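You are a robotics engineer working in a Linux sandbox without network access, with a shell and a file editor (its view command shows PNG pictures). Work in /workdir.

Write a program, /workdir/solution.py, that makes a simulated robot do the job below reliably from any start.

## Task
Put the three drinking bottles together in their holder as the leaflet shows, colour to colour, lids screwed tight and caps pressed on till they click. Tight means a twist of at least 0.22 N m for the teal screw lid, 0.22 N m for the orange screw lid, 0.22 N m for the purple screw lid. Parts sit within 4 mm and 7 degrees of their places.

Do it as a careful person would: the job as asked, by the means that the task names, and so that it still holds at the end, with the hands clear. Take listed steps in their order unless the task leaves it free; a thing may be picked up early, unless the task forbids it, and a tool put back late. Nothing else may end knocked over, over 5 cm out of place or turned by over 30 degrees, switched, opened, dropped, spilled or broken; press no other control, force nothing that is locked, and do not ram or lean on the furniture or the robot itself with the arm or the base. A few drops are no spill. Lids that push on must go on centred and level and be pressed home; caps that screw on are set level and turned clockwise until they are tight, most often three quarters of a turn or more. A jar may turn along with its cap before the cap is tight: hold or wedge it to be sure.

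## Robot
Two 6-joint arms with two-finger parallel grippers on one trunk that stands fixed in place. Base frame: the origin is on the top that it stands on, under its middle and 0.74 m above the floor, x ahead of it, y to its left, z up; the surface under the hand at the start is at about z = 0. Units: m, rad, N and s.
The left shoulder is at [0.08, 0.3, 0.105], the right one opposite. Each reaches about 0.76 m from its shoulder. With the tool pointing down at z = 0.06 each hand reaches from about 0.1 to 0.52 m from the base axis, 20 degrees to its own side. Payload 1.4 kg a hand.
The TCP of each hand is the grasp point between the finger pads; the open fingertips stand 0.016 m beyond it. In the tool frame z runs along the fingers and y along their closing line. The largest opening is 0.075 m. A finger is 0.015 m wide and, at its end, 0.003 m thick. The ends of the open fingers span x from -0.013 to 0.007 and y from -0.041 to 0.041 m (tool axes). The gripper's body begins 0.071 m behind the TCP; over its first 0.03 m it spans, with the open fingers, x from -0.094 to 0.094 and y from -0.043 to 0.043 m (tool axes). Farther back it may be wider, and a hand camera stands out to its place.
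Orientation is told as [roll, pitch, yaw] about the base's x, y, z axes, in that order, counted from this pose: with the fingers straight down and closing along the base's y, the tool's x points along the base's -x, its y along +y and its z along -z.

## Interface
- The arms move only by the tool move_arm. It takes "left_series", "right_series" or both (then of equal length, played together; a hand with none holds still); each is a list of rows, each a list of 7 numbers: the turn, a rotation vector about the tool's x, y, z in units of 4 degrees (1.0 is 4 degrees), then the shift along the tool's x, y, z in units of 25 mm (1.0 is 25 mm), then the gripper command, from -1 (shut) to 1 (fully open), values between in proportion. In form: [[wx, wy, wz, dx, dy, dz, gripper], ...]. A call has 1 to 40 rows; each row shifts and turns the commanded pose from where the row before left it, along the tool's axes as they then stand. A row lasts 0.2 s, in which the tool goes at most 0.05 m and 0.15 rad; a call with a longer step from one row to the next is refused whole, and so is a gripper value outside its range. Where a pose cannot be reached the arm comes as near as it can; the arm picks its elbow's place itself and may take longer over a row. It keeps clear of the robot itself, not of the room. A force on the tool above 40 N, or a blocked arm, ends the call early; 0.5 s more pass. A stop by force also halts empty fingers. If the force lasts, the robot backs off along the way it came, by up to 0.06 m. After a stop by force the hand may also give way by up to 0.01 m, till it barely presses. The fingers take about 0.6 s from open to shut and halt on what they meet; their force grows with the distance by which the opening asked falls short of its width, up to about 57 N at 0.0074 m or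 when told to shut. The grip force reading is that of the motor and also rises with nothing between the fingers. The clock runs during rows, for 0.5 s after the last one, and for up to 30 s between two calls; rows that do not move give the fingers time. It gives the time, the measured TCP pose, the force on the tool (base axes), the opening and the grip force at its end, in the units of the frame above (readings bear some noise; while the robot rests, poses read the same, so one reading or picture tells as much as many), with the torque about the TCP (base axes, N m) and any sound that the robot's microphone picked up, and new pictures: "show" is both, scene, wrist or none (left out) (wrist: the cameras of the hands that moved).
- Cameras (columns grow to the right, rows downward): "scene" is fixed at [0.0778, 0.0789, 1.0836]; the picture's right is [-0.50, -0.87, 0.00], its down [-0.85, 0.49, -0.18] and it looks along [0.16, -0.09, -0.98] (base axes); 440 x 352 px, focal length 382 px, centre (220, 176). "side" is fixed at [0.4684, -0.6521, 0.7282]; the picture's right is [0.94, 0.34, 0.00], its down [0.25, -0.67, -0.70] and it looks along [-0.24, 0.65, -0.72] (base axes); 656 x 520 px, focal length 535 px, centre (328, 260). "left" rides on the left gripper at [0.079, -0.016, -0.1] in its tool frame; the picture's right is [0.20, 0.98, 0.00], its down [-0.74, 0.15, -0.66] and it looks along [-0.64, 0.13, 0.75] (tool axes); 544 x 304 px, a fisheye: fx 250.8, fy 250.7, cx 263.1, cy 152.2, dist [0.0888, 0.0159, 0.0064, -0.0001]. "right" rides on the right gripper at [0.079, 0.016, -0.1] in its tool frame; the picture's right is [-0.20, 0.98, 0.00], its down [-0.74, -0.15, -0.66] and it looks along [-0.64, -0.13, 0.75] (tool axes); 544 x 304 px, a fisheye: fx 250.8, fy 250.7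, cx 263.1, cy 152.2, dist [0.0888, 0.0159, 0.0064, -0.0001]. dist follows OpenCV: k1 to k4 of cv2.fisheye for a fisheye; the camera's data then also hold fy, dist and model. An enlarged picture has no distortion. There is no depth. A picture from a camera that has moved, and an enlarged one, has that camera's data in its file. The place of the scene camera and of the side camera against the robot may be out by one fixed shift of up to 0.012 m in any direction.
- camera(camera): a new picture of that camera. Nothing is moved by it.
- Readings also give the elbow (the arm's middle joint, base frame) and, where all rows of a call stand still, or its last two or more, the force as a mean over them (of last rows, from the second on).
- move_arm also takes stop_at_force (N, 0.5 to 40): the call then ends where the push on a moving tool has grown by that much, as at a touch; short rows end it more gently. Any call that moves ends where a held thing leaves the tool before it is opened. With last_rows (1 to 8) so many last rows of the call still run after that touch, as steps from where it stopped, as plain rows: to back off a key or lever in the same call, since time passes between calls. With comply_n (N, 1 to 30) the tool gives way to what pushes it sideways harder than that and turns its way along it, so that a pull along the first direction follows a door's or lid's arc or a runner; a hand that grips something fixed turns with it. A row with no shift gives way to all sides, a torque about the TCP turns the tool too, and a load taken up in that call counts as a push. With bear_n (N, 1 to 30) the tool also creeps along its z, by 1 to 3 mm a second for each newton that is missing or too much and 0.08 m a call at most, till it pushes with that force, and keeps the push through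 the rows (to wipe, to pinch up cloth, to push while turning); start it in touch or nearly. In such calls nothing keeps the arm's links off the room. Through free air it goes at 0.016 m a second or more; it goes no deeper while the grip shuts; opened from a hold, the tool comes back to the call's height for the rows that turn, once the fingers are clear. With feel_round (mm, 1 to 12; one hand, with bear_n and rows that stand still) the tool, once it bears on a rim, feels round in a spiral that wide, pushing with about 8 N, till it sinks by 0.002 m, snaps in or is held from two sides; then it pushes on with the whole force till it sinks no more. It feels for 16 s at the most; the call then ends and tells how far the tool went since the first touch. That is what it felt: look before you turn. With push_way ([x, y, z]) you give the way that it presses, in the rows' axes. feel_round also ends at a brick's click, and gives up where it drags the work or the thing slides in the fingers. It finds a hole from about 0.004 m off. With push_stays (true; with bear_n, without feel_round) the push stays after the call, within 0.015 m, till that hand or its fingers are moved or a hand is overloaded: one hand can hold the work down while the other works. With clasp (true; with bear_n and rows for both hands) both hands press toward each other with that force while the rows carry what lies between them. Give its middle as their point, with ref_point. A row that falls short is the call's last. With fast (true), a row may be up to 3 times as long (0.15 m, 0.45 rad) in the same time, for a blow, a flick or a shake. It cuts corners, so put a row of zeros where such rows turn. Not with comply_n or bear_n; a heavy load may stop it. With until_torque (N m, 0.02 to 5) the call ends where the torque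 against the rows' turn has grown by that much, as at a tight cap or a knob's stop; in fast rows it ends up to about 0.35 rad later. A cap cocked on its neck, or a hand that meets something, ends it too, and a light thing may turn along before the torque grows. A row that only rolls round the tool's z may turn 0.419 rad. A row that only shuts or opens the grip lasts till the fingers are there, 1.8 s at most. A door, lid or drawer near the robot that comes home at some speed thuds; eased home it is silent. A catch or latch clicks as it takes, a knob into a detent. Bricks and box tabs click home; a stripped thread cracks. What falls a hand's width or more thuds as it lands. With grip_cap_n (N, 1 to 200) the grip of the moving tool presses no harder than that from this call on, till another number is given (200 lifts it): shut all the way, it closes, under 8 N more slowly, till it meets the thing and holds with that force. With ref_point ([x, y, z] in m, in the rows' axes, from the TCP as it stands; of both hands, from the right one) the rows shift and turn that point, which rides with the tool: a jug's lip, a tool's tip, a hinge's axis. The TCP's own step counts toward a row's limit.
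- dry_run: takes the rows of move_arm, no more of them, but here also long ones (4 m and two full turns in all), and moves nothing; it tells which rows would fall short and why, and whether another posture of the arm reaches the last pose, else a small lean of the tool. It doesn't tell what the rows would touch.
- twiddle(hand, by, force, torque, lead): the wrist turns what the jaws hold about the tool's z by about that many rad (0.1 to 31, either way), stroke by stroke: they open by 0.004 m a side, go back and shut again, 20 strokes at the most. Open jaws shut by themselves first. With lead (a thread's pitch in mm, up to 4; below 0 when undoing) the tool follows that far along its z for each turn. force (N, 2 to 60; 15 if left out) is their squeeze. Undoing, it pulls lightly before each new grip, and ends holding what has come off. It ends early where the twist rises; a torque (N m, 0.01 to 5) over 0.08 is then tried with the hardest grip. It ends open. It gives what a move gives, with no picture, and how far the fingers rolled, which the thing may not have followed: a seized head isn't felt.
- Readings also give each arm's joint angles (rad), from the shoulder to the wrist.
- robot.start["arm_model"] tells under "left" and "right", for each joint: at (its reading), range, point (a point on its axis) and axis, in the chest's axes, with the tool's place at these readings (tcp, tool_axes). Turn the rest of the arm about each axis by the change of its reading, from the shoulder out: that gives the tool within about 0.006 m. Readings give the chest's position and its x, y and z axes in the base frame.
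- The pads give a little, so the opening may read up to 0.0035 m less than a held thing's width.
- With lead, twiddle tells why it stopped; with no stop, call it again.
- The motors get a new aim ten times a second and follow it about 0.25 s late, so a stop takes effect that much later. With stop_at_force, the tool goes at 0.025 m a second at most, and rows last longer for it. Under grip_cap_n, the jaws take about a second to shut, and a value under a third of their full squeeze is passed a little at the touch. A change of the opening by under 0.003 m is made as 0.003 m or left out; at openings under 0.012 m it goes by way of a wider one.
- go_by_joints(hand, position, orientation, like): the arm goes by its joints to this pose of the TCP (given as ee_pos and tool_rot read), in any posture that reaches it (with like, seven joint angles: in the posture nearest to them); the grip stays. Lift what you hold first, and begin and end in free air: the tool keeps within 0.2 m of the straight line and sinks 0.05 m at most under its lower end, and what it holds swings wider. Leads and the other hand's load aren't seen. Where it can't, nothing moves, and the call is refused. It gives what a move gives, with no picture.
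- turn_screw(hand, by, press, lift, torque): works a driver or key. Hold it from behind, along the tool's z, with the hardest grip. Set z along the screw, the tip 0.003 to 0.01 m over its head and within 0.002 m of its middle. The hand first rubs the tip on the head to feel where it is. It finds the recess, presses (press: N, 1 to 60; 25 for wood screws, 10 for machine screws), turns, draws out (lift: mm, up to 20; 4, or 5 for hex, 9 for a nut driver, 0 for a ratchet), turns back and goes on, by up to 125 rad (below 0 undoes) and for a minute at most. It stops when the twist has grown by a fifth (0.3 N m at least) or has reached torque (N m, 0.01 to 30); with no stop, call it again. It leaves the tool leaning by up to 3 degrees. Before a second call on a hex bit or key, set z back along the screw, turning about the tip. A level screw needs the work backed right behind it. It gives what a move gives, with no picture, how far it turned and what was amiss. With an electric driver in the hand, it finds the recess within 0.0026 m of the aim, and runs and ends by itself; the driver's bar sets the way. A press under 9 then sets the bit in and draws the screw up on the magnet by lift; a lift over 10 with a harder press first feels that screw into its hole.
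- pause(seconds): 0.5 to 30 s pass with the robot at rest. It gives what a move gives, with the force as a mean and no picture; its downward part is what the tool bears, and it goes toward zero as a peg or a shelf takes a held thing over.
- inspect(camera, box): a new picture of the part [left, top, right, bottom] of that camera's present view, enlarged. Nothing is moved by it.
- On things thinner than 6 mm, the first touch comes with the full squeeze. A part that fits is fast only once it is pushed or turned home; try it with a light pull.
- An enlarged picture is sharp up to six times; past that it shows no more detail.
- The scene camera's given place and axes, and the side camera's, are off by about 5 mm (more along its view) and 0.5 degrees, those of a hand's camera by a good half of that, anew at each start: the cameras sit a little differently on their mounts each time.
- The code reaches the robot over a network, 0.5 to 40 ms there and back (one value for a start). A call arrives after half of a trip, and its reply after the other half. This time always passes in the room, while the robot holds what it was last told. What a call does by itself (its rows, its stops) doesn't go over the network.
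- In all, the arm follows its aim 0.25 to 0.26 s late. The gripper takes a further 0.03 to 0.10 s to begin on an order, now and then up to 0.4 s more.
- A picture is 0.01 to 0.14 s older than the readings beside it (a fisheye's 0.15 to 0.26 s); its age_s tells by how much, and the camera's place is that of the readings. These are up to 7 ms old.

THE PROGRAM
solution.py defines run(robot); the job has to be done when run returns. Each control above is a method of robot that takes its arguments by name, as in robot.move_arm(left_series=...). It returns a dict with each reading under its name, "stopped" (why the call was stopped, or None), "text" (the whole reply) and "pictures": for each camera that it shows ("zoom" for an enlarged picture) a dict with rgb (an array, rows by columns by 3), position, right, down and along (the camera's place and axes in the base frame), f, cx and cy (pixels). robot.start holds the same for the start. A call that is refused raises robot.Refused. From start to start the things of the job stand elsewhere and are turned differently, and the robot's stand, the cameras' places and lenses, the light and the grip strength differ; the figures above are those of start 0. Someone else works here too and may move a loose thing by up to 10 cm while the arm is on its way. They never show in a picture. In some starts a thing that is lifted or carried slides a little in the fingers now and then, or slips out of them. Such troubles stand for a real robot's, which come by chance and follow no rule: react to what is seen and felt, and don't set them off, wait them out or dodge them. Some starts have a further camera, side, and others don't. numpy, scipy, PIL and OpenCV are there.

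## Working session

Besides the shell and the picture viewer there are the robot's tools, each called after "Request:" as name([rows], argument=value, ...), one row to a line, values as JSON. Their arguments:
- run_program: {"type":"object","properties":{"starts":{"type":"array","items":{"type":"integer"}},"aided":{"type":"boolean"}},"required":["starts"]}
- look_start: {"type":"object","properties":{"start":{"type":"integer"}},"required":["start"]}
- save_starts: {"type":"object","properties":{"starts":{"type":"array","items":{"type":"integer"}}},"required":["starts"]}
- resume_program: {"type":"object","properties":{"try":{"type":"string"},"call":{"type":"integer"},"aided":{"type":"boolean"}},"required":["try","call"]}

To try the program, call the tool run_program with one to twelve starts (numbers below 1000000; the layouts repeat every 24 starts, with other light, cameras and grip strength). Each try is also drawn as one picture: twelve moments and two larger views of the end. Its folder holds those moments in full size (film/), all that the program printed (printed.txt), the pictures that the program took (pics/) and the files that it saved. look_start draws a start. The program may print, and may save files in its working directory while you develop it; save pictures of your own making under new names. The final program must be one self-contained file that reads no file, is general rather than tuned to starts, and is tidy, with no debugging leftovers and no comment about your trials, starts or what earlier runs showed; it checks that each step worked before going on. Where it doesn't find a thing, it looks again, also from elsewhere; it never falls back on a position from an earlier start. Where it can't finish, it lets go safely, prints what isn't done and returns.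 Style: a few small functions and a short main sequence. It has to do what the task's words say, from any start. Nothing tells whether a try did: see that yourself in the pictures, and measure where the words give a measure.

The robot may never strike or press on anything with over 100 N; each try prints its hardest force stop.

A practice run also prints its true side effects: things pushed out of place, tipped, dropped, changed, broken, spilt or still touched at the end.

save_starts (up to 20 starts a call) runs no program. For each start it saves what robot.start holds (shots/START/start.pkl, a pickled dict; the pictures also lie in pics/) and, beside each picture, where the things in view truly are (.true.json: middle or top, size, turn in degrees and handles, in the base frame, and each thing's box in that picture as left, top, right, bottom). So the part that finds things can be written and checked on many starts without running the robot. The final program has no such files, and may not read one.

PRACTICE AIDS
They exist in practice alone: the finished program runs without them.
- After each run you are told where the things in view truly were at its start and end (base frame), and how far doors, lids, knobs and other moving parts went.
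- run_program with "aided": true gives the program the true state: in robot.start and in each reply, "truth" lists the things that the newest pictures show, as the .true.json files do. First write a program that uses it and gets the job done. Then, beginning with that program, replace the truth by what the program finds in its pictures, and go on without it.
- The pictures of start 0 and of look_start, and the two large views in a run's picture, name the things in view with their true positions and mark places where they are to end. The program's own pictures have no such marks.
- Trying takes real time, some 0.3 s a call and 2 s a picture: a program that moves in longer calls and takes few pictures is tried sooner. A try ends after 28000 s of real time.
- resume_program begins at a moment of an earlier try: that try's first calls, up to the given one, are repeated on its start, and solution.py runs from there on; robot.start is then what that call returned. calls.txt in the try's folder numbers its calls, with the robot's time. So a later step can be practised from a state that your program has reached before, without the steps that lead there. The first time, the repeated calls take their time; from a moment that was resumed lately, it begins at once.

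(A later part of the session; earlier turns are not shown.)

```bash
cd /workdir && cat src/p4_vision.py
```

```text
# ---------------------------------------------------------------------------------------------- seeing

PAINTS = {"teal": ((160, 0.25, 0.04), (200, 1, 9)), "orange": ((5, 0.5, 0.06), (31, 1, 9)),
          "purple": ((250, 0.22, 0.04), (300, 1, 9)), "wood": ((20, 0.18, 0.2), (45, 0.6, 9)),
          "white": ((0, 0, 0.45), (360, 0.25, 9)), "dark": ((0, 0, 0), (360, 0.6, 0.6))}


def contrast(a, b):
    """Product of two colour differences, in which hue counts more than brightness."""
    grey_a, grey_b = a.mean(-1), b.mean(-1)
    return 3 * (a * b).sum(-1) - 8 * grey_a * grey_b


class View:
    """A picture, the camera frame that took it, and the arms as they stood."""

    def __init__(self, world, picture, camera, offset):
        self.world, self.camera, self.offset = world, camera, offset
        self.rgb, self.lens = picture["rgb"], picture.get("dist")
        self.focal = np.array([picture["f"], picture.get("fy", picture["f"])])
        self.centre = np.array([picture["cx"], picture["cy"]]) - 0.5
        self.size = np.array(self.rgb.shape[1::-1])
        self.image = cv2.GaussianBlur(self.rgb.astype(np.float32), (0, 0), 0.7)
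        self.refresh()

    def refresh(self):
        self.pose = self.camera.pose() @ self.offset
        self.eye, self.inverse = self.pose[:3, 3], inv(self.pose)
        balls = np.vstack([np.c_[arm.balls(arm.q, arm.width)] for arm in self.world.arms] + [POSTS])
        self.balls = balls[norm(balls[:, :3] - self.eye, axis=1) > 0.055]
        self.doubt = self.camera.jacobian() @ self.world.belief.P @ self.camera.jacobian().T

    def own_covariance(self, T):
        """The camera's share in the doubt about where a thing at pose T will show."""
        return adjoint(inv(T)) @ self.doubt @ adjoint(inv(T)).T

    def pixels(self, points):
        ahead = carry(self.inverse, points)
        if self.lens is None:
            return ahead[..., :2] / np.maximum(ahead[..., 2:], MM) * self.focal + self.centre
        off = angle_between(ahead, Z)[..., None]
        return unit(ahead[..., :2]) * off * np.polyval([*self.lens[::-1], 1], off ** 2) * self.focal + self.centre

    def pixel_size(self, point):
        return norm(point - self.eye) / self.focal[0]

    def shows(self, points, but=None):
        """Which points lie in the picture with nothing known in front of them."""
        pixels = self.pixels(points)
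        seen = np.all((pixels > 3) & (pixels < self.size - 4), axis=1)
        seen[seen] = in_batches(lambda some: in_sight(self.world, self.eye, some, self.balls, but), points[seen], 3000)
        return seen

    def outline(self, thing, T, spacing):
        """The thing's edges at pose T: their points, pixels, normals and groups, and which of them show."""
        points, directions, groups = thing.shape.edges(carry(inv(T), self.eye[None])[0], spacing)
        pixels = self.pixels(carry(T, points))
        along = unit(self.pixels(carry(T, points + directions * 1e-4)) - pixels)
        return points, pixels, along[:, ::-1] * [1, -1], groups, self.shows(carry(T, points), thing)

    def marks(self, thing, T):
        """For each of the thing's paints, the pixels at which it should show."""
        eye = carry(inv(T), self.eye[None])[0]
        for paint, marks in thing.shape.marks.items():
            marks = carry(T, marks[~thing.shape.hides(marks, eye)])
            marks = marks[self.shows(marks, thing)]
            if len(marks) > 3:
                yield paint or thing.paint, self.pixels(marks)

    def sample(self, layer, pixels):
        at = pixels.astype(np.float32).reshape(len(pixels), -1, 2)
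        values = cv2.remap(layer, at[..., 0], at[..., 1], cv2.INTER_LINEAR, borderMode=cv2.BORDER_REPLICATE)
        return values.reshape(pixels.shape[:-1] + layer.shape[2:])

    def paints(self):
        _, saturation, value = cv2.split(cv2.cvtColor(self.image[::4, ::4].copy(), cv2.COLOR_RGB2HSV))
        pale = saturation <= max(0.4, np.percentile(saturation, 20))
        white = np.median(self.image[::4, ::4][pale & (value >= np.percentile(value[pale], 75))], 0)
        hsv = cv2.cvtColor(self.image / (white + 1), cv2.COLOR_RGB2HSV)
        return {name: cv2.inRange(hsv, *limits) for name, limits in PAINTS.items()}

    def grain(self):
        """Edge strength, and its direction as cosine and sine of the doubled angle."""
        dx, dy = (cv2.Sobel(self.image, -1, *order) / (4 * self.image.mean(-1, keepdims=True) + 100)
                  for order in ((1, 0), (0, 1)))
        xx, xy, yy = contrast(dx, dx), contrast(dx, dy), contrast(dy, dy)
        return np.array([xx + yy, xx - yy, 2 * xy]) / (xx + yy + 0.012)

    def nearest_edges(self, pixels, normals, sigma):
        """For each pixel, how far along its normal the likeliest edge lies, and how clear that is."""
        offsets = np.arange(-int(2 * sigma) - 2, int(2 * sigma) + 2.1, 0.5)
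        line = pixels[:, None] + normals[:, None] * offsets[:, None]
        colours = sum(self.sample(self.image, line + k * normals[:, None, ::-1] * [1, -1]) for k in (-1, 0, 1)) / 3
        change, offsets = colours[:, 4:] - colours[:, :-4], offsets[2:-2]
        slope = np.sqrt(np.maximum(contrast(change, change), 1e-6))
        relative = slope / ((colours[:, 4:] + colours[:, :-4]).mean(-1) / 2 + 25)
        clear = relative ** 2 / (relative ** 2 + 0.07 ** 2) * np.sqrt(slope / slope.max(1, keepdims=True))
        before, here, after = slope[:, :-2], slope[:, 1:-1], slope[:, 2:]
        clear, offsets = clear[:, 1:-1] * (here >= before) * (here > after), offsets[1:-1]
        best = np.arange(len(pixels)), (clear * np.exp(-0.5 * (offsets / sigma) ** 2)).argmax(1)
        vertex = 0.25 * (before - after)[best] / np.minimum((before + after - 2 * here)[best], -1e-6)
        return offsets[best[1]] + np.clip(vertex, -0.5, 0.5), clear[best]


def in_sight(world, eye, points, balls, but=None):
    """Which points neither the arms, the shelf nor a known thing hide from the eye."""
    things = [thing for thing in world.obstacles() if thing is not but]
    bounds = np.vstack([*((*thing.middle(), thing.shape.reach) for thing in things), balls + [0, 0, 0, 1.5 * MM]])
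    along = unit(points - eye) @ (bounds[:, :3] - eye).T
    passes = ((bounds[:, :3] - eye) ** 2).sum(1) - along ** 2 < bounds[:, 3] ** 2
    seen = ~(passes & (along > 0) & (along < norm(points - eye, axis=1)[:, None]))[:, len(things):].any(1)
    if eye[2] > world.shelf[2]:
        seen &= np.cross(world.shelf - eye, points - eye)[:, 1] > 0
    for thing, near in zip(things, passes.T):
        near = near & seen
        if near.any():
            T = inv(thing.pose())
            seen[near] = ~thing.shape.hides(carry(T, points[near]), carry(T, eye[None])[0])
    return seen


class Fit:
    """A thing's outline fitted to a picture, starting near a pose whose covariance is given."""

    def __init__(self, view, thing, start, covariance, step):
        self.thing, self.start, self.step, self.quality, self.surprise = thing, start, step, 0, np.inf
        size = view.pixel_size(carry(start, thing.shape.middle[None])[0])
        finest = max(1, 0.3 * MM / size)
        prior = inv(covariance + np.diag(spread(0.2, 0.2) ** 2))
        for sigma in finest * np.array([4, 3, 2.2, 1.6, 1.2, 1, 1]):
            self.pose = stepped(start, self.step)
            spacing = max(3 * size, thing.shape.reach / 60, MM)
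            points, pixels, normals, groups, seen = view.outline(thing, self.pose, spacing)
            self.share = seen.mean()
            if seen.sum() < 20:
                return
            points, pixels, normals, groups = points[seen], pixels[seen], normals[seen], groups[seen]
            moved = view.pixels(carry(self.pose, points + 1e-5 * np.eye(3)[:, None])) - pixels
            J = (moved * normals).sum(-1).T * 1e5
            J = np.c_[J, np.cross(points, J)]
            gaps, clear = view.nearest_edges(pixels, normals, sigma)
            gaps, members = gaps + J @ self.step, groups[:, None] == np.unique(groups)
            for k in range(4):
                weights = clear / (1 + ((gaps - J @ self.step) / (sigma * (0.7 if k else 2))) ** 2) ** 2
                weights /= (0.7 * sigma) ** 2
                shared = (J * weights[:, None]).T @ members
                bias = shared / (weights @ members + (0.3 * finest) ** -2)
                self.information = (J * weights[:, None]).T @ J - bias @ shared.T
                self.pull = J.T @ (weights * gaps) - bias @ ((weights * gaps) @ members)
                self.step = solve(self.information + prior, self.pull)
        self.pose, self.surprise = stepped(start, self.step), np.sqrt(self.step @ prior @ self.step)
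        self.edges = np.mean(clear * np.exp(-0.5 * ((gaps - J @ self.step) / finest) ** 2))
        self.painted = min((view.sample(view.paints[paint], marks).mean() / 255
                            for paint, marks in view.marks(thing, self.pose)), default=0.6)
        self.quality = self.edges * min(1, 0.3 + self.painted) * len(gaps) / (len(gaps) + 5)
        if thing.kind == "basket":
            self.quality = self.edges * len(gaps) / (len(gaps) + 5) * slotted(view, thing, self.pose)


def slotted(view, basket, T):
    """A factor for a basket's fit: over 1 if the 18 slots show in its wall, under 1 if they do not."""
    eye = carry(inv(T), view.eye[None])[0]
    height, angle = grid((0.025, 0.031, 0.045, 0.051), np.arange(-55, 56, 2.5) * DEG + np.arctan2(eye[1], eye[0])).T
    wall = 0.0203 * radial(angle) + height[:, None] * Z
    seen = ~basket.shape.hides(wall, eye) & view.shows(carry(T, wall), basket)
    if seen.mean() < 0.25:
        return 0.85
    pixels = view.pixels(carry(T @ spin(Z, np.array([-10, 0, 10]) * DEG), wall[seen]))
    before, here, after = np.log(view.sample(view.image, pixels).mean(-1) + 10)
    ripple = np.clip(here - (before + after) / 2, -0.3, 0.3)
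    return 0.5 + abs(np.mean(ripple * np.exp(18j * angle[seen]))) / np.sqrt(np.mean(ripple ** 2) / 2 + 0.012 ** 2)


def slide_over(view, thing, start, covariance, layers):
    """Slide the thing's outline over the picture; for its best places, the score, the step there and the pixel."""
    middle = thing.shape.middle
    size = view.pixel_size(carry(start, middle[None])[0])
    _, pixels, normals, _, seen = view.outline(thing, start, max(3 * size, thing.shape.reach / 14))
    if seen.sum() < 10:
        return []
    centre, *nudged = view.pixels(carry(stepped(start, np.vstack([np.zeros(6), 1e-5 * np.eye(6)])), middle[None]))
    H = (np.vstack(nudged) - centre).T * 1e5
    scatter = H @ covariance @ H.T + 4 * np.eye(2)
    stride = max(1, int(0.8 * MM / size))
    span = np.minimum(3 * np.sqrt(np.diag(scatter)) / stride, 90).astype(int)
    x, y = normals[seen].T / np.sqrt(seen.sum() + 0.3 * (~seen).sum())
    probes = [("cosine", pixels[seen], x * x - y * y), ("sine", pixels[seen], 2 * x * y)]
    probes += [(paint, marks, np.full(len(marks), 0.3 / len(marks) / len(thing.shape.marks)))
               for paint, marks in view.marks(thing, start)]
    score, window = np.zeros(2 * span[::-1] + 1, np.float32), (2 * span + 1).tolist()
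    for name, places, weights in probes:
        layer = layers(name, stride)
        for place, weight in zip(((places + 0.5) / stride - 0.5).tolist(), weights.tolist()):
            cv2.scaleAdd(cv2.getRectSubPix(layer, window, place), weight, score, score)
    shifts = grid(*(np.arange(-n, n + 1) * stride for n in span))
    score = score.T - 0.004 * (shifts @ inv(scatter) * shifts).sum(1).reshape(window)
    peaks = np.flatnonzero((score == cv2.dilate(score, np.ones((5, 5), np.uint8))) & (score > 0.2))
    return [(score.flat[k], covariance @ H.T @ solve(scatter, shifts[k]), pixels[seen].mean(0) + shifts[k])
            for k in peaks[np.argsort(-score.flat[peaks])[:4]]]


def best_fits(view, thing, starts, count, elsewhere=0, unexplained=1):
    """Fits from the starts (poses with their covariances) that match best and, while none is good, some elsewhere."""
    @functools.cache
    def layers(name, stride):
        grain = {"cosine": view.grain[1], "sine": view.grain[2]}
        layer = grain[name] * stride ** 0.5 if name in grain else view.paints[name] / np.float32(255)
        layer = cv2.resize(layer * unexplained, None, fx=1 / stride, fy=1 / stride, interpolation=cv2.INTER_AREA)
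        return cv2.GaussianBlur(layer, (0, 0), 1.2)

    slid = sorted(((*peak, rank, start) for start in starts
                   for rank, peak in enumerate(slide_over(view, thing, *start, layers))), key=lambda s: -s[0])
    best = [(step, spot, start) for _, step, spot, rank, start in slid if rank == 0][:count]
    fits, spots = [Fit(view, thing, *start, step) for step, _, start in best], [spot for _, spot, _ in best]
    for _, step, spot, _, start in slid:
        apart = cdist([spot], spots).min() > max(3, 2 * MM / view.pixel_size(thing.middle()))
        if apart and len(fits) < len(best) + elsewhere and max(fit.quality for fit in fits) < 0.55:
            fits.append(Fit(view, thing, *start, step))
            spots.append(spot)
    return fits


def learn(view, thing, fit):
    """Update the belief by a fit; a poor one counts for less, and so does a distance told from few pixels."""
    slack = spread(0.15, 0.25) * (1 + 400 * max(0, 0.56 - fit.quality) ** 2)
    sight = carry(inv(fit.pose), view.eye[None])[0] - thing.shape.middle
    depth = np.r_[sight, 0, 0, 0] * view.pixel_size(thing.middle()) / thing.shape.reach
    soften = inv(np.eye(6) + fit.information @ (np.diag(slack ** 2) + np.outer(depth, depth)))
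    pull = fit.pull + fit.information @ (step_between(thing.pose(), fit.pose) - fit.step)
    view.world.belief.update(thing.jacobian_against(view.camera), soften @ fit.information, soften @ pull)
    view.refresh()


def refit(view, thing, share):
    """The best fit near where a thing is believed to be, and not on another of its kind.

    It is also tried leaning, nearer and farther.
    """
    start, middle, H = thing.pose(), thing.shape.middle, thing.jacobian_against(view.camera)
    covariance, sight = H @ view.world.belief.P @ H.T, carry(inv(start), view.eye[None])[0] - middle
    nearer = np.r_[sight, np.cross(middle, sight)] / (sight @ sight) * thing.shape.reach / (1.2 * MM)
    ways = [covariance @ h / np.sqrt(h @ covariance @ h) for h in (nearer, *np.eye(6)[3:5] / (3 * DEG))
            if h @ covariance @ h > 1]
    steps = [np.zeros(6)] + [way * size for way in ways for size in (-2, -1, 1, 2)]
    fits = best_fits(view, thing, [(stepped(start, step), covariance) for step in steps], 1 + len(ways), 5)
    twins = [other.middle() for other in view.world.obstacles() if other.kind == thing.kind and other is not thing]
    fits = [fit for fit in fits if fit.surprise < 6 and fit.share > 0.6 * share
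            and all(norm(carry(fit.pose, middle[None]) - twin) > 0.03 for twin in twins)]
    return max(fits, key=lambda fit: fit.quality - 0.025 * fit.surprise, default=None)


def track(view, thing, least=0.35, suppositions=()):
    """Fit a known thing, weigh the trust in it and let the belief learn from it.

    Returns the fit's quality: 0 if the thing is not where it should be, None if too little of it is in sight to tell.
    While the fit is not good, the suppositions are tried; one is kept if it makes the fit clearly better.
    """
    belief, size = view.world.belief, view.pixel_size(thing.middle())
    share = view.outline(thing, thing.pose(), thing.shape.reach / 10)[-1].mean()
    if share < (0.07 if thing.kind == "holder" else 0.15) or size > min(thing.shape.radius / 4, 2.5 * MM):
        return None
    best, kept = refit(view, thing, share), (belief.P.copy(), thing.local)
    quality = best.quality if best else 0
    for suppose in suppositions:
        if quality < 0.66:
            suppose()
            fit = refit(view, thing, share)
            if fit and fit.quality > max(quality + 0.07, 0.54):
                best, quality, kept = fit, fit.quality, (belief.P.copy(), thing.local)
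    (belief.P, thing.local), evidence = kept, quality - (0.52 if thing.kind == "basket" else 0.45)
    thing.fit = best
    detail = 1 if evidence > 0 else min(1, thing.shape.radius / size / 20)
    thing.trust = min(thing.trust + evidence * detail * min(1, 1.5 * share), 0.45)
    if quality < least:
        return 0 if share > 0.4 else None
    learn(view, thing, best)
    return quality


def resting_poses(thing, spot):
    """Poses in which the thing may rest round a spot; after a mishap it may also lean or stand on its head."""
    shape = thing.shape
    if thing.kind == "holder":
        turn, aside = grid(np.arange(-28, 29, 4) * DEG, (-0.07, 0, 0.07)).T
        return pose([*spot, 0]) @ spin(Z, turn) @ slide(Y, aside)
    leans = {"bottle": (0, 90), "basket": (0, 90), "lid": (0, 18), "cap": (0, 18)}.get(thing.kind, (0,))
    if thing.mishaps:
        leans = (0, 76, 90, 104) if thing.kind == "straw" else (0, 20, 42, 66, 90, 115, 140, 162, 180)
    count = 48 if thing.kind == "straw" else 20
    turn, lean = np.array([(turn, lean) for lean in np.array(leans) * DEG
                           for turn in around(max(1, round(count * np.sin(lean))))]).T
    middle = pose([*spot, 0]) @ slide(Z, resting_height(shape, np.cos(lean)))
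    return middle @ spin(Z, turn) @ spin(Y, lean) @ pose(-shape.middle)


def resting_height(shape, upright):
    """Height of the middle of a round part at rest, half a board over the table; upright is its axis' z."""
    lowest = np.multiply.outer(np.sqrt(1 - np.minimum(upright ** 2, 1)), shape.corners[:, 0]) \
        - np.multiply.outer(upright, shape.corners[:, 1] - shape.height / 2)
    return 4 * MM + lowest.max(-1)


def unexplained_part(view):
    """A mask of the pixels that neither the arms nor a known thing cover."""
    mask = np.ones(view.size[::-1], np.uint8)
    for thing in view.world.things:
        if thing.found and thing.paint != "dark" and isinstance(thing.shape, Turned):
            pixels = view.pixels(thing.hull())
            hull = cv2.convexHull(np.clip(pixels, -3000, 3000).astype(np.int32))
            rim = 3 + int(8 * MM / view.pixel_size(thing.middle()))
            cv2.polylines(cv2.fillConvexPoly(mask, hull, 0), [hull], True, 0, rim)
    for *centre, radius in view.balls[carry(view.inverse, view.balls[:, :3])[:, 2] > 0.05]:
        size = (radius + 0.012 * norm(centre - view.eye)) / view.pixel_size(centre)
        cv2.circle(mask, np.clip(view.pixels(np.array([centre]))[0], -3000, 3000).astype(int), int(size), 0, -1)
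    return mask.astype(np.float32)


def likely_spots(view, thing, unexplained, count):
    """Places on the table where unexplained edges and the thing's colour come together."""
    low, high = view.world.table
    xs, ys = (np.arange(a, b, 5 * MM) for a, b in zip(low, high))
    paint = cv2.dilate(view.paints[thing.paint], np.ones((5, 5), np.uint8)) / np.float32(255)
    busy = cv2.GaussianBlur(paint * (view.grain[0] + 0.3 * bool(thing.colour)) * unexplained, (0, 0), 2)
    heights = {"bottle": (0.03, 0.06), "basket": (0.03, 0.06)}.get(thing.kind, (0.03,))
    if thing.kind == "straw":
        heights = (0.01,) if thing.shape is SHAPES["straw"] else (0.06, 0.08, 0.1, 0.12, 0.14)
    cells = grid(xs, ys, heights)
    heat = view.sample(busy, view.pixels(cells).reshape(len(xs), -1, 2)).ravel()
    heat[heat > 0.05] *= view.shows(cells[heat > 0.05])
    heat, cells = heat.reshape(-1, len(heights)).mean(1), grid(xs, ys)
    width = min(thing.shape.reach, 1.5 * thing.shape.radius) / 0.01
    heat = cv2.GaussianBlur(heat.reshape(len(xs), -1), (0, 0), width, borderType=cv2.BORDER_CONSTANT)
    peaks = np.flatnonzero((heat == cv2.dilate(heat, np.ones((7, 7), np.uint8))) & (heat > 0.03))
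    return cells[peaks[np.argsort(-heat.ravel()[peaks])][:count]]


def resting_covariance(thing, T):
    """How far a thing at rest may be from one of its resting poses, in its own axes."""
    wander = min(7 + thing.shape.reach * 100, 20)
    upright = T[2, 2] > 0.97 and thing.shape.middle[2] > 0.02
    lean = 1.5 if upright or thing.kind == "straw" and abs(T[2, 2]) < 0.1 else 6
    height, turn = (0.3, [0.2, 0.2, 3]) if thing.kind == "holder" else (4, lean)
    sigma = spread([wander, wander, height], turn)
    A = adjoint(inv(T) @ pose(carry(T, thing.shape.middle[None])[0]))
    return A * sigma ** 2 @ A.T


def fits_at_rest(view, thing, poses, count, unexplained):
    starts = [(T, resting_covariance(thing, T) + view.own_covariance(T)) for T in poses]
    return best_fits(view, thing, starts, count, unexplained=unexplained)


def search(view, things):
    """Look for missing things in a picture; where several would fit one place, the best fit takes it."""
    if all(thing.found for thing in things):
        return
    unexplained, fits = unexplained_part(view), []
    missing = sorted((thing for thing in things if not thing.found), key=lambda thing: thing.mishaps)
    for thing in {(thing.name, thing.shape): thing for thing in missing}.values():
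        for spot in likely_spots(view, thing, unexplained, 14 if thing.kind in ("basket", "straw", "cup") else 4):
            found = fits_at_rest(view, thing, resting_poses(thing, spot), 8 if thing.mishaps else 3, unexplained)
            ends_swapped = [fit.pose @ slide(Z, 2 * thing.shape.middle[2]) @ DOWN for fit in found
                            if fit.quality > 0.35 and abs(fit.pose[2, 2]) < (0.97 if thing.mishaps else 0.5)]
            fits += found + fits_at_rest(view, thing, ends_swapped, 3, unexplained)
    view.fits = fits
    for fit in sorted((f for f in fits if f.quality > 0.35 and f.share > 0.35), key=likelihood, reverse=True):
        alike = [t for t in things if (t.name, t.shape) == (fit.thing.name, fit.thing.shape)]
        thing, T = next((t for t in alike if not t.found), None), set_down(fit, view.eye)
        if thing and has_room(view, thing, T, unexplained):
            thing.reset(T, spread(0, 0))
            view.world.belief.P[thing.slot, thing.slot] = resting_covariance(thing, T)
            thing.trust, thing.looks = 0, 0
            thing.found = bool(track(view, thing, least=0.57 if thing.kind == "basket" else 0.5))
            thing.trust = min(thing.trust, 0.1 if thing.mishaps else 1)
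            unexplained = unexplained_part(view)


def likelihood(fit):
    """A fit is likelier the better it matches and the more of it shows; things seldom come to rest leaning."""
    return fit.quality * fit.share ** 0.3 * (1 - 0.15 * np.sin(2 * angle_between(fit.pose[:3, 2], Z)) ** 2)


def set_down(fit, eye):
    """The fitted pose, slid along the line of sight till the thing rests on the table or a board."""
    middle, start = (carry(T, fit.thing.shape.middle[None])[0] for T in (fit.pose, fit.start))
    rest = resting_height(fit.thing.shape, fit.pose[2, 2]) if isinstance(fit.thing.shape, Turned) else start[2]
    return pose((middle - eye) * (rest - middle[2]) / (middle - eye)[2]) @ fit.pose


def has_room(view, thing, T, unexplained):
    """Whether a thing at T keeps out of the known ones, and out of their part of the picture."""
    _, pixels, _, _, seen = view.outline(thing, T, thing.shape.reach / 10)
    middle = carry(T, thing.shape.middle[None])
    others = [t for t in view.world.obstacles() if not t.rides_on(thing) and {t.kind, thing.kind} != {"basket", "cup"}]
    apart = np.all(cdist(middle, POSTS[:, :3]) > POSTS[:, 3] + 0.7 * thing.shape.radius) and all(
        other.shape.bulk(carry(inv(other.pose()), middle)) > 0.4 * thing.shape.radius for other in others)
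    return apart and seen.mean() > 0.35 and view.sample(unexplained, pixels[seen]).mean() > 0.5
```

```bash
cd /workdir && cat src/p9_main.py && cat src/p3_arm.py
```

```text
# ---------------------------------------------------------------------------------------------- the job

MOST_TRIES = 14


def suits(part, place):
    return part.found and part.colour in (None, place.colour) and not isinstance(part.parent, Thing)


def plan_fetch(world, kind, places):
    """The part that is easiest to bring to one of the places, by a stopover if need be, and how to take it."""
    ways = {part: ways_to_take(world, part, part.pose(), (0, 6 * MM, -6 * MM)) for part in world.parts[kind]
            if any(suits(part, place) for place in places)}
    pairs = [(part, place) for part in ways for place in places if ways[part] and suits(part, place)]
    takes = [best_take(ways[part], functools.partial(seat_costs, world, part, place)) for part, place in pairs]
    best = cheapest((take.cost, take, part) for take, (part, _) in zip(takes, pairs))
    for part, place in pairs:
        if best[0] > min(way.cost.min() for way in ways[part]) + 6:
            cost, take, _ = plan_stopover(world, part, ways[part], place)
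            best = cheapest([best, (cost + 1, take, part)])
    if not np.isfinite(best[0]):
        for part in ways:
            part.mishaps += 1
            part.doubt()
            world.look_closely(move_to_face(world, part), part)
        raise Trouble(f"no {kind} is to be seen and reached")
    note("plan", best[2].name, best[0], best[1].arm.name, best[1].grip[:3, 2:].T.ravel(), best[2].pose()[:3, 2:].T.ravel())
    return best[1:]


def fetch(world, kind, places):
    take, part = plan_fetch(world, kind, places)
    try:
        pick(world, take.arm, part, take.grip)
    except Trouble:
        part.mishaps += 1
        raise
    return take.arm


def deliver(world, arm, places):
    """Put the held part in the best of its places, or down for a new grip if this one suits none."""
    part, seat = arm.load, SEATS[arm.load.kind]
    grip = inv(part.local)[None]
    choices = [(seat_costs(world, part, place, arm, grip), place) for place in places if suits(part, place)]
    costs, place = min(choices, key=lambda choice: choice[0].min())
    arm.tries += 1
    if not np.isfinite(costs.min()) or arm.tries % 3 == 0:
        return set_aside(world, arm, place)
    costs += min(arm.tries - 1, 3) * world.random.random(costs.shape)
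    bring_over(world, arm, place.pose(), costs, seat.clear + 0.03)
    arm.sounds = ""
    insert(world, arm, place)
    fast = press_home(arm) if part.kind == "cap" else part.kind != "lid"
    place.part, rest = part, seat.leave * (part.kind == "lid")
    let_go(arm, place.local @ slide(Z, rest), place.seat)
    confirm(world, arm, place, highest=rest + 3.5 * MM)
    place.done = fast


def advance(world, kind, places):
    """Do the next thing for one step of the leaflet: fasten a part that is in place, or bring the next one."""
    survey(world)
    placed = next((place for place in places if place.part), None)
    if placed:
        {"lid": screw_tight, "cap": press_again}.get(kind, lambda *_: None)(world, placed)
        placed.done = True
    else:
        deliver(world, next((arm for arm in world.arms if arm.load), None) or fetch(world, kind, places), places)


def attempt(world, action, *arguments):
    """Run an action; after trouble, bring the hands into the clear. True if there was none."""
    troubles = (Trouble, world.robot.Refused, ValueError)
    try:
        action(world, *arguments)
        return True
    except troubles as trouble:
        print(f"Trouble: {trouble}.")
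        note("TROUBLE", trouble)
    for arm in world.arms:
        with contextlib.suppress(*troubles):
            draw_back(world, arm)
    return False


def clear_hands(world):
    for arm in world.arms:
        if arm.load:
            set_aside(world, arm, None)
    park(world, *world.arms)


def unfold(world):
    for arm in world.arms:
        stops = [arm.q, arm.q - 0.6 * np.eye(6)[1], arm.parked * [0, 1, 1, 1, 1, 1], arm.parked]
        arm.follow(np.vstack([arm.sweep(a, b, 0.04) for a, b in zip(stops, stops[1:])]))


def assemble(world):
    """Go through the leaflet's steps; a second round takes up what could not be done at first."""
    for kind, places in 2 * list(world.places.items()):
        for _ in range(MOST_TRIES):
            if any(place.is_open() for place in places):
                checkpoint(world, f"{kind}_{len(ROBOT.log) - 1 + ROBOT.base}")
                attempt(world, advance, kind, [place for place in places if place.is_open()])
        any(attempt(world, clear_hands) for _ in range(3))
    undone = [place.name for places in world.places.values() for place in places if not place.done]
    print("Not done: " + ", ".join(undone) if undone else "All three bottles are put together.")

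# ---------------------------------------------------------------------------------------------- arms

UPPER_ARM, FOREARM, FOREARM_BEND, WRIST = 0.264, 0.2523, 0.2402, 0.074
TOOL = np.array([0.044, 0, 0.1663])
LINKS = [(np.zeros(3), Z), (0.02 * X, Y), (UPPER_ARM * Z, Y),
         (FOREARM * (np.cos(FOREARM_BEND) * Z - np.sin(FOREARM_BEND) * X), Y), (WRIST * Z, X), (np.zeros(3), Z)]
LOWEST = np.array([-2.4, -1.45, 0.45, -1.45, -1.3, -2.0])
HIGHEST = np.array([2.4, 1.95, 2.9, 1.5, 1.3, 2.0])
STIFFNESS = np.array([80, 80, 80, 10, 10, 10])
HOME = np.array([0, 0.45, 1.31, 1.4, 0, 0])
DOWN = spin(Y, np.pi)
WIDE, MOST_GIVE = 0.075, 0.125
PLAY = spread(0.7, 0.2)
# Balls (x, y, z, radius) for the scene camera's pole and the feet of the arms, and the room round the feet
# that the robot keeps its hands out of.
POLE = np.array([(0, 0, 0, 0.055), (0, 0, 0.05, 0.05)] + [(-z / 3, 0, z, 0.03) for z in np.arange(0.09, 0.7, 0.04)])
POSTS = np.vstack([POLE, [(0.06, y, z, 0.042) for y in (-0.3, 0.3) for z in (0.02, 0.06, 0.1)]])
ROUND_FEET = np.array([(0.06, foot + y, z, radius) for foot in (-0.3, 0.3) for y, z, radius in (
    (0, 0.092, 0.073), (0, 0.025, 0.052), (-0.075, 0, 0.071), (0.075, 0, 0.071))])


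def finger_balls():
    """Balls (x, y, z, radius in the tool's axes) that fill one finger, its pad at y = 0."""
    balls = []
    for z in (13.5, 9, 4, -2, -9, -17, -26, -36, -47, -59):
        radius = np.interp(z, (-62, 0, 16), (13.5, 3.8, 2))
        back = np.interp(z, (-58, -40, -20, 0, 15), (-94, -50, -28, -14, -6))
        across = np.linspace(6 - radius, back + radius, int((6 - back - 2 * radius) / (1.6 * radius)) + 2)
        balls += [(x, radius, z, radius) for x in across]
    return np.array(balls) * MM


def link_balls(side):
    """For each frame of the arm from the shoulder on, the balls that ride on it."""
    upper = [(0, 0, z, 42) for z in (70, 120, 170, 220, 264)]
    fore = [(-x, 0, z, 38) for x, z in ((55, 30), (60, 80), (60, 130), (60, 180), (60, 240))]
    wrist = [(0, 0, 35, 36), (-45, 0, 74, 38), (-75, 0, 74, 38)]
    hand = [(x, y, -81, 15) for x in (-84, -64, -44, -24, -4) for y in (-32, -11, 11, 32)]
    hand += [(-84, 0, -108, 24)] + [(-44, 0, z, 33) for z in (-112, -140, -168)]
    hand += [(88, -17 * side, -111, 21)] + [(x, -10 * side, -131 + x / 5, 11) for x in (0, 20, 40, 60)]
    return [(frame, np.array(balls) * MM) for frame, balls in ((1, upper), (2, fore), (3, wrist), (6, hand))]


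FINGER = finger_balls()


def frame_of(picture):
    T = pose(picture["position"])
    T[:3, :3] = Rotation.from_matrix(np.array([picture["right"], picture["down"], picture["along"]]).T).as_matrix()
    return T


class Arm(Frame):
    """One arm. Its six errors are those of the joint readings; the tool and the camera ride on it."""

    def __init__(self, belief, robot, name):
        self.robot, self.name, self.side = robot, name, 1 if name == "left" else -1
        self.foot = np.array([0.06, 0.3 * self.side, 0.105])
        self.links, self.load, self.tries, self.sounds, self.gape = link_balls(self.side), None, 0, "", WIDE
        self.q, self.offset, self.parked = HOME, np.zeros(6), np.array([1.3 * self.side, -0.65, 1.75, 1.4, 0, 0])
        super().__init__(belief, None, np.array([0.6, 0.6, 0.6, 2.6, 2.6, 2.6]) * DEG,
                         Frame(belief, pose(), spread(20, 0)))
        self.tool = Frame(belief, pose(), PLAY, self)
        belief.measure(self.jacobian_against(None)[:3], np.zeros(3), np.full(3, 1.5 * MM))
        self.read(robot.start)
        self.opening, self.aim = min(self.width, WIDE), self.reading
        self.mount = inv(self.reading) @ frame_of(robot.start["pictures"][name])
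        self.camera = Frame(belief, self.mount, spread(2.5, 0.3), self.tool)

    def frames(self, q):
        T, frames = pose(self.foot), []
        for k, (shift, axis) in enumerate(LINKS):
            T = T @ pose(shift, q[..., k, None] * axis)
            frames.append(T)
        return frames + [T @ pose(TOOL)]

    def inverse(self, T):
        """Joint angles of the ideal arm for tool poses; NaN where it is too short."""
        x, y, z = np.moveaxis(T[..., :3, 3] - T[..., :3, :3] @ TOOL - self.foot, -1, 0)
        swing = np.arctan2(y, x)
        M = spin(Z, -swing) @ T
        pitch = np.arctan2(M[..., 0, 2], M[..., 2, 2]) % (2 * np.pi)
        out, up = np.hypot(x, y) - 0.02 - WRIST * np.sin(pitch), z - WRIST * np.cos(pitch)
        cosine = (out ** 2 + up ** 2 - UPPER_ARM ** 2 - FOREARM ** 2) / (2 * UPPER_ARM * FOREARM)
        bend = np.arccos(np.where(np.abs(cosine) <= 1, cosine, np.nan))
        shoulder = np.arctan2(out, up) - np.arctan2(FOREARM * np.sin(bend), UPPER_ARM + FOREARM * cosine)
        return np.stack([swing, shoulder, bend + FOREARM_BEND, pitch - shoulder - bend - FOREARM_BEND,
                         -np.arcsin(np.clip(M[..., 1, 2], -1, 1)), np.arctan2(M[..., 1, 0], M[..., 1, 1])], -1)

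    def joints_for(self, T):
        """The joint readings at which the tool truly stands at these poses."""
        return self.inverse(inv(self.parent.local) @ T @ inv(self.tool.local)) - self.offset

    def tool_at(self, q):
        return self.parent.local @ self.frames(q + self.offset)[-1] @ self.tool.local

    def pose(self):
        return self.parent.local @ self.frames(self.q + self.offset)[-1]

    def correct(self, step):
        self.offset = self.offset + step

    def own_jacobian(self):
        frames = self.frames(self.q + self.offset)
        return np.stack([adjoint(self.parent.local @ T)[:, 3:] @ axis for T, (_, axis) in zip(frames, LINKS)], 1)

    def settle_at(self, q):
        """Take new joint angles; what was learnt of the play at the old ones fades."""
        keep = np.exp(-norm(q - self.q) / 0.7)
        self.tool.local = stepped(pose(), keep * step_between(pose(), self.tool.local))
        self.tool.loosen(PLAY * np.sqrt(1 - keep ** 2), keep)
        self.q = q

    def read(self, reply):
        self.reply, self.width = reply, reply[f"{self.name}_grip_width"]
        self.sounds += str(reply.get("heard", ""))
        turned = Rotation.from_euler("xyz", reply[f"{self.name}_tool_rot"]).as_rotvec()
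        self.reading = pose(reply[f"{self.name}_ee_pos"], turned) @ DOWN
        self.settle_at(self.inverse(self.reading))

    def balls(self, q, width, load=None):
        """Centres and radii of the balls that fill the arm; a load is a shape and its pose in the tool."""
        finger = FINGER + [0, width / 2, 0, 0]
        parts = self.links + [(6, finger), (6, finger * [1, -1, 1, 1])]
        if load:
            hull = load[0].hull()
            parts.append((6, np.c_[carry(load[1], hull[:, :3]), hull[:, 3]]))
        frames = self.frames(q + self.offset)
        frames[6] = frames[6] @ self.tool.local
        centres = [carry(self.parent.local @ frames[k], balls[:, :3]) for k, balls in parts]
        return np.concatenate(centres, -2), np.concatenate([balls[:, 3] for _, balls in parts])

    def carried(self):
        return self.load and (self.load.shape, self.load.local)

    def strained(self, q, push):
        """The aim at which the springy joints, held at q, push with this force and torque (base axes)."""
        frames = self.frames(q + self.offset)
        axes = np.stack([T[..., :3, :3] @ axis for T, (_, axis) in zip(frames, LINKS)], -2)
        arms = np.stack([frames[-1][..., :3, 3] - T[..., :3, 3] for T in frames[:-1]], -2)
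        return q + (np.cross(axes, arms) @ push[:3] + axes @ push[3:]) / STIFFNESS

    def follow(self, path, rest=1, push=None):
        """Move through these joint angles and then stand still for some rows.

        In touch with something, push is the force and torque to keep up on the way. In free air it is None,
        and the move makes up for the lag that the joints' friction and the load have left.
        """
        if push is not None:
            path = [self.strained(q, push) for q in path]
        poses, rows = [self.aim] + [self.frames(q)[-1] for q in path], []
        for a, b in zip(poses, poses[1:]):
            step = step_between(a, b)
            count = int(max(norm(step[:3]) / 0.048, norm(step[3:]) / 0.145)) + 1
            between = stepped(a, np.linspace(0, 1, count + 1)[:, None] * step)
            rows += [step_between(c, d) for c, d in zip(between, between[1:])]
        rows = [[*row[3:] / (4 * DEG), *row[:3] / 0.025, 2 * self.opening / WIDE - 1]
                for row in rows + [np.zeros(6)] * rest]
        for k in range(0, len(rows), 40):
            self.read(self.robot.move_arm(**{f"{self.name}_series": np.array(rows[k:k + 40]).tolist()}))
            if self.reply["stopped"]:
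                break
        self.aim = self.reading if push is None or self.reply["stopped"] else poses[-1]
        if push is None and norm(step_between(self.reading, poses[-1])[:3]) > 0.025:
            return self.reply["stopped"] or "it fell short"
        return self.reply["stopped"]

    def sweep(self, a, b, spacing):
        """Joint angles from a to b, at which the tool is about that far apart."""
        frames = self.frames(np.linspace(a, b, 5))[-1]
        steps = np.array([step_between(c, d) for c, d in zip(frames, frames[1:])])
        length = np.maximum(norm(steps[:, :3], axis=1), norm(steps[:, 3:], axis=1) / 3).max() * 4
        return np.linspace(a, b, int(length / spacing) + 2)[1:]

    def glide(self, goal, spacing=0.02, push=None, partly=False):
        """Move the tool along a straight line to a true pose or, if partly will do, as far as the joints allow."""
        start = self.tool.pose()
        step = step_between(start, goal)
        count = int(max(norm(step[:3]), norm(step[3:]) / 3) / spacing) + 1
        path = self.joints_for(stepped(start, np.linspace(0, 1, count + 1)[1:, None] * step))
        able = np.logical_and.accumulate(slack(path) > -0.05)
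        if not (partly or able.all()):
            raise Trouble(f"the {self.name} arm cannot follow a straight line")
        return self.follow(path[able], push=push)

    def settle_on(self, goal):
        """Correct what is left of a move, till the tool is close to a true pose."""
        for _ in range(3):
            if 1.8 * MM < norm(step_between(self.tool.pose(), goal)[:3]) < 12 * MM:
                self.glide(goal)
        if norm(step_between(self.tool.pose(), goal)[:3]) > 6 * MM:
            raise Trouble(f"the {self.name} hand does not get to its aim")

    def set_fingers(self, opening):
        self.opening, self.gape = opening, opening or self.gape
        self.follow([], push=downward(0))

    def give(self, q, force):
        """How far the aim must lie from the tool for a downward push, as a share of what the arm allows."""
        aim = self.strained(q, downward(force))
        give = norm(self.tool_at(aim)[..., :3, 3] - self.tool_at(q)[..., :3, 3], axis=-1) / MOST_GIVE
        return np.where(slack(aim) > -0.05, give, np.inf)


def downward(force):
    return np.r_[-force * Z, 0, 0, 0]


def slack(q):
    """How far joint angles are from their limits; negative beyond them or out of reach."""
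    return np.nan_to_num(np.minimum(q - LOWEST, HIGHEST - q).min(-1), nan=-1)
```

```bash
cd /workdir && cat src/p6_world.py; cat tools/final.py
```

```text
# ---------------------------------------------------------------------------------------------- the world

BOARD, OVER_ALL = 0.008, 0.17
SURE, LOST = 0.28, -0.05


class World:
    """The robot and all that is known of the table."""

    def __init__(self, robot):
        self.robot, self.belief, self.random = robot, Belief(), np.random.default_rng(0)
        self.arms = [Arm(self.belief, robot, name) for name in ("left", "right")]
        self.scene = Frame(self.belief, frame_of(robot.start["pictures"]["scene"]), spread(8, 0.5))
        self.holder, self.fixtures = Thing(self.belief, "holder"), []
        self.parts = {kind: [Thing(self.belief, kind, None if kind in ("basket", "straw") else colour)
                             for colour in COLOURS] for kind in SEATS}
        self.places, before = {}, [None] * len(COLOURS)
        for kind, seat in SEATS.items():
            seats = self.parts.get(seat.on, [self.holder] * len(COLOURS))
            self.places[kind] = before = [Place(kind, *each) for each in zip(COLOURS, seats, before)]
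        self.needed = [self.holder, *itertools.chain(*self.parts.values())]
        self.things = self.needed + [Thing(self.belief, "cup") for _ in COLOURS]
        self.table = np.array([[-0.04, -0.7], [0.72, 0.85]])
        self.floor, self.walls, self.shelf = OVER_ALL, np.array([0.5, 0.5]), np.array([1, 0, 2])

    def other(self, arm):
        return self.arms[arm is self.arms[0]]

    def obstacles(self):
        return [thing for thing in self.things if thing.found] + self.fixtures

    def overview(self):
        """The scene camera's picture, put together from nine enlarged ones."""
        first = self.robot.start["pictures"]["scene"]
        height, width = first["rgb"].shape[:2]
        tiles = [[self.robot.inspect(camera="scene", box=[j * width / 3, i * height / 3, (j + 1) * width / 3,
                                                          (i + 1) * height / 3])["pictures"]["zoom"]["rgb"]
                  for j in range(3)] for i in range(3)]
        rgb = np.vstack([np.hstack([cv2.resize(tile, (width, height)) for tile in row]) for row in tiles])
        return View(self, {"rgb": rgb, **{k: 3 * first[k] for k in ("f", "cx", "cy")}}, self.scene, pose())

    def wide_view(self, arm):
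        picture = self.robot.camera(camera=arm.name)["pictures"][arm.name]
        return View(self, picture, arm.camera, inv(arm.reading @ arm.mount) @ frame_of(picture))

    def close_view(self, arm, points):
        """A picture enlarged round some points, from a hand's camera or, with no arm, from the scene camera."""
        name, camera = (arm.name, arm.camera) if arm else ("scene", self.scene)
        whole = View(self, self.robot.start["pictures"][name], camera, pose())
        pixels = np.clip(whole.pixels(points), 0, whole.size)
        half = np.clip(np.ptp(pixels, axis=0).max() / 2 + 15, 45, 150) * np.ones(2) if arm else whole.size / 12
        middle = np.clip((pixels.max(0) + pixels.min(0)) / 2, half, whole.size - half)
        picture = self.robot.inspect(camera=name, box=np.r_[middle - half, middle + half].tolist())["pictures"]["zoom"]
        return View(self, picture, camera, inv(arm.reading @ arm.mount) @ frame_of(picture) if arm else pose())

    def follow_things(self, view, first=()):
        """Track the known things in a picture, and return how well each of them shows."""
        rest = sorted((t for t in self.things if t not in first), key=lambda t: t.paint in ("white", "dark"))
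        return {t: track(view, t, suppositions=t.suppositions() * (t in first)) for t in [*first, *rest] if t.found}

    def drop_doubtful(self):
        for thing in self.things:
            thing.found = thing.found and (thing.trust > LOST or thing.parent is not None)

    def take_in(self, view):
        """Track the known things in a picture and search it for the missing ones."""
        self.follow_things(view)
        self.drop_doubtful()
        if not all(thing.found for thing in self.needed):
            search(view, [self.holder])
            self.mark_out()
            for paint in (*COLOURS, "white", "dark"):
                search(view, [thing for thing in self.things if thing.paint == paint])

    def look_closely(self, arm, thing):
        """How well a thing shows in a close view from a hand's camera or, with no arm, from the scene camera."""
        return self.follow_things(self.close_view(arm, thing.hull()), [thing]).get(thing)

    def look_at(self, arm, things, points):
        """How well things show in close views: to the hand's camera or, out of its sight, to the scene camera."""
        near = self.follow_things(self.close_view(arm, points), things)
        far = self.follow_things(self.close_view(None, points), [t for t in things if not near.get(t)])
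        return {t: (far if near.get(t) is None else near).get(t) or 0 for t in things}

    def look_round(self, arm, part):
        """Search the hand's whole picture for a part that is not where it was; its old place stays in doubt."""
        before, part.found = part.local, part.parent is not None
        self.take_in(self.wide_view(arm))
        if part.parent or not part.found:
            part.local, part.found = before, True
            part.doubt()

    def lose(self, part):
        """Forget where a part is; it may have fallen, lie in any way and have nudged others."""
        part.attach(None)
        part.found, part.mishaps = False, part.mishaps + 1
        self.jolt_loose(5)

    def jolt_loose(self, size):
        for thing in self.things:
            if not thing.parent:
                thing.jolt(min(size, 1) if thing.kind == "sleeve" else size)

    def mark_out(self):
        """The workplace is laid out round the holder: the table, the walls, the shelf's edge and the fixtures."""
        if self.holder.found and not self.fixtures:
            x, y, _ = self.holder.middle()
            self.table = np.array([[-0.04, y - 0.57], [x + 0.38, y + 0.6]])
            self.walls, self.shelf = np.array([x + 0.39, y + 0.6]), np.array([x + 0.155, 0, 0.81])
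            for kind, T in (("leaflet", pose([x + 0.284, y, 0.126]) @ spin(Y, -59.6 * DEG)),
                            ("next bench", pose([x + 0.05, y - 0.76, 0])),
                            ("next job", pose([x + 0.01, y - 0.83, 0]))):
                self.fixtures.append(Thing(self.belief, kind))
                self.fixtures[-1].local = T


def locate_cameras(world):
    """Find where each hand's camera sits on its mount, by the outline of the open fingers."""
    fingers = Thing(world.belief, "fingers")
    for arm in world.arms:
        fingers.reset(pose(), spread(0.2, 0.1), arm.tool)
        view = View(world, world.robot.start["pictures"][arm.name], arm.camera, pose())
        view.balls = POSTS
        track(view, fingers, least=0.5)


def park(world, *arms):
    for arm in arms:
        travel(world, arm, arm.parked)


def move_to_see(world, points, weights):
    """Bring the camera of either hand to where it sees most of these weighted points; returns that arm."""
    choices = []
    for arm in world.arms:
        q = world.random.uniform([-1.9, -0.8, 0.6, 0, -1.1, -1.6], [1.9, 1.3, 2.7, 1.45, 1.1, 1.6], (2500, 6))
        eyes = arm.tool_at(q) @ arm.mount
        q, eyes = (a[(eyes[:, 2, 2] < -0.35) & (eyes[:, 2, 3] > OVER_ALL + 0.04)] for a in (q, eyes))
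        x, y, z = np.moveaxis(carry(inv(eyes), points), -1, 0)
        distance = np.sqrt(x * x + y * y + z * z)
        steep = eyes[:, 2, 3, None] / distance
        worth = weights * (np.abs(x) < 0.8 * z) * (np.abs(y + 0.25 * z) < 0.27 * z) \
            * np.exp(-((distance - 0.3) / 0.25) ** 2 - ((steep - 0.75) / 0.25) ** 2)
        best = np.argsort(-worth.sum(1))[:40]
        other = world.other(arm)
        balls = np.vstack([POSTS, np.c_[other.balls(other.parked, WIDE)]])
        for k in best[clearance(world, arm, q[best], arm.width, arm.carried()) > 0.02][:12]:
            seen = in_sight(world, eyes[k, :3, 3], points, balls)
            choices.append((worth[k] @ seen * (1 - 0.04 * norm(q[k] - arm.q)), arm, q[k]))
    for _, arm, q in sorted(choices, key=lambda choice: -choice[0]):
        with contextlib.suppress(Trouble):
            park(world, world.other(arm))
            travel(world, arm, q)
            return arm
    raise Trouble("no place to look from")


def move_to_face(world, thing):
    return move_to_see(world, thing.middle()[None] + thing.shape.reach * Z, 1)


def examine(world, thing):
    """Look closely at a thing from above and, if doubt remains, with a hand's camera. Search if it does not show."""
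    thing.looks += 1
    far = world.look_closely(None, thing)
    if far and thing.trust >= SURE and not thing.mishaps:
        return
    arm = move_to_face(world, thing)
    near = world.look_closely(arm, thing)
    world.drop_doubtful()
    if thing.mishaps and near == 0:
        thing.found = False
        world.take_in(world.wide_view(arm))
    if not thing.found or not (far or near):
        park(world, *world.arms)
        world.take_in(world.overview())


def survey(world):
    """Look, from above and then with the hands' cameras, until the place of every part is sure."""
    park(world, *world.arms)
    world.jolt_loose(1)
    world.floor, view = OVER_ALL, world.overview()
    world.take_in(view)
    world.bare = bare_table(view)
    cells = grid(*(np.arange(a, b, 0.02) for a, b in zip(*world.table)), [0.03])
    unseen = 1 - 0.8 * view.shows(cells)
    for look in range(30):
        for thing in world.needed:
            thing.mishaps += look == 15 and not thing.found
        doubtful = [t for t in world.needed if t.found and t.trust < SURE and t.looks < 3 and not t.parent]
        if doubtful:
            examine(world, min(doubtful, key=lambda t: t.trust))
        elif not all(thing.found for thing in world.needed):
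            view = world.wide_view(move_to_see(world, cells, unseen))
            world.take_in(view)
            unseen *= 1 - 0.8 * view.shows(cells) * (norm(cells - view.eye, axis=1) < 0.55)
        else:
            break
    park(world, *world.arms)
    world.floor = BOARD


def bare_table(view):
    """Points on the table, each with the radius within which the picture shows no board or other thing."""
    xs, ys = (np.arange(a, b, 0.01) for a, b in zip(*view.world.table))
    cells = grid(xs, ys, [0])
    plain = view.shows(cells) & (view.sample(view.paints["white"], view.pixels(cells)) > 250)
    room = cv2.distanceTransform(np.pad(plain.reshape(len(xs), -1), 1).astype(np.uint8), cv2.DIST_L2, 5)
    return cells, 0.01 * room[1:-1, 1:-1].ravel()
"""build the tidy single file"""
import glob, re, sys
text = ''.join(open(f).read() for f in sorted(glob.glob('/workdir/src/p[1-9]*.py')))
lines = [l for l in text.split('\n') if not re.match(r'\s*(note\(|checkpoint\(|view\.fits =|thing\.fit =)', l)]
text = '\n'.join(lines).rstrip('\n') + '''


def run(robot):
    world = World(robot)
    locate_cameras(world)
    unfold(world)
    assemble(world)
'''
text = re.sub(r'\n+(# -{20,} .*)\n+', r'\n\n\n\1\n\n', text)
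assert not re.search(r'truth|ROBOT|\bnote\b|open\(f|pickle', text)
compile(text, 'solution.py', 'exec')
open(sys.argv[1] if len(sys.argv) > 1 else '/workdir/solution.py', 'w').write(text)
for i, l in enumerate(text.split('\n'), 1):
    if len(l) > 120: print(i, len(l), l)
```

```bash
cd /workdir && ls runs/035_start69 | head -30; grep -n "twist\|TROUBLE\|stroke" runs/035_start69/notes.txt | head -60; grep -n "LID_PUSH" src/*.py
```

```text
calls.txt
ck_basket_205.pkl
ck_basket_255.pkl
ck_basket_303.pkl
ck_bottle_117.pkl
ck_bottle_149.pkl
ck_bottle_2.pkl
ck_bottle_68.pkl
ck_lid_354.pkl
ck_lid_397.pkl
ck_lid_501.pkl
ck_lid_518.pkl
ck_lid_536.pkl
ck_lid_553.pkl
ck_lid_570.pkl
ck_lid_588.pkl
ck_lid_606.pkl
ck_lid_623.pkl
ck_lid_640.pkl
ck_lid_657.pkl
ck_lid_674.pkl
ck_lid_691.pkl
film
film.png
log.pkl
notes.txt
ov
pics
printed.txt
solution.py
365:[407] stroke left 12 [ 0.3413 -0.0224 -0.9397]
377:[419] twist 0.0 0.041
383:[425] twist 0.23 0.05
388:[430] twist 0.46 0.072
393:[435] twist 0.69 0.037
398:[440] twist 0.92 0.03
403:[445] twist 1.15 0.078
409:[451] twist 1.38 0.03
417:[459] twist 1.6 0.078
422:[464] twist 1.83 0.091
427:[469] twist 2.06 0.055
432:[474] twist 2.29 0.079
439:[481] twist 2.52 0.031
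445:[487] twist 2.75 0.056
450:[492] twist 2.98 0.472
455:[497] TROUBLE the stroke was stopped: stopped in row 6 (left hand): the force on the tool passed its limit at 40 N (the readings are from after the stop); the commanded pose is now the measured one
461:[511] stroke left 12 [ 0.3413 -0.0224 -0.9397]
466:[516] TROUBLE the teal lid or a thing beside it does not show where it was
471:[529] stroke left 12 [ 0.3413 -0.0224 -0.9397]
476:[534] TROUBLE the teal lid or a thing beside it does not show where it was
480:[546] stroke left 12 [ 0.3413 -0.0224 -0.9397]
485:[551] TROUBLE the teal lid or a thing beside it does not show where it was
489:[563] stroke left 12 [ 0.3413 -0.0224 -0.9397]
494:[568] TROUBLE the teal lid or a thing beside it does not show where it was
499:[581] stroke left 12 [ 0.3413 -0.0224 -0.9397]
504:[586] TROUBLE the teal lid or a thing beside it does not show where it was
509:[599] stroke left 12 [ 0.3413 -0.0224 -0.9397]
514:[604] TROUBLE the teal lid or a thing beside it does not show where it was
518:[616] stroke left 12 [ 0.3413 -0.0224 -0.9397]
523:[621] TROUBLE the teal lid or a thing beside it does not show where it was
527:[633] stroke left 12 [ 0.3413 -0.0224 -0.9397]
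532:[638] TROUBLE the teal lid or a thing beside it does not show where it was
536:[650] stroke left 12 [ 0.3413 -0.0224 -0.9397]
541:[655] TROUBLE the teal lid or a thing beside it does not show where it was
545:[667] stroke left 12 [ 0.3413 -0.0224 -0.9397]
550:[672] TROUBLE the teal lid or a thing beside it does not show where it was
554:[684] stroke left 12 [ 0.3413 -0.0224 -0.9397]
559:[689] TROUBLE the teal lid or a thing beside it does not show where it was
563:[701] stroke left 12 [ 0.3413 -0.0224 -0.9397]
568:TROUBLE the teal lid or a thing beside it does not show where it was
src/p7_grasp.py:15:CAP_PUSH, LID_PUSH = 16, 34
src/p7_grasp.py:153:        worth = np.maximum(1 - hold_costs(world, arm, lid, lid.parent.pose(), grips, 0, LID_PUSH) / 2.5, -100)
src/p8_skills.py:253:        twists.append(twist_once(arm, path, LID_PUSH if turns > FREE_TURNS or max(twists) > TIGHT / 2 else 8))
```

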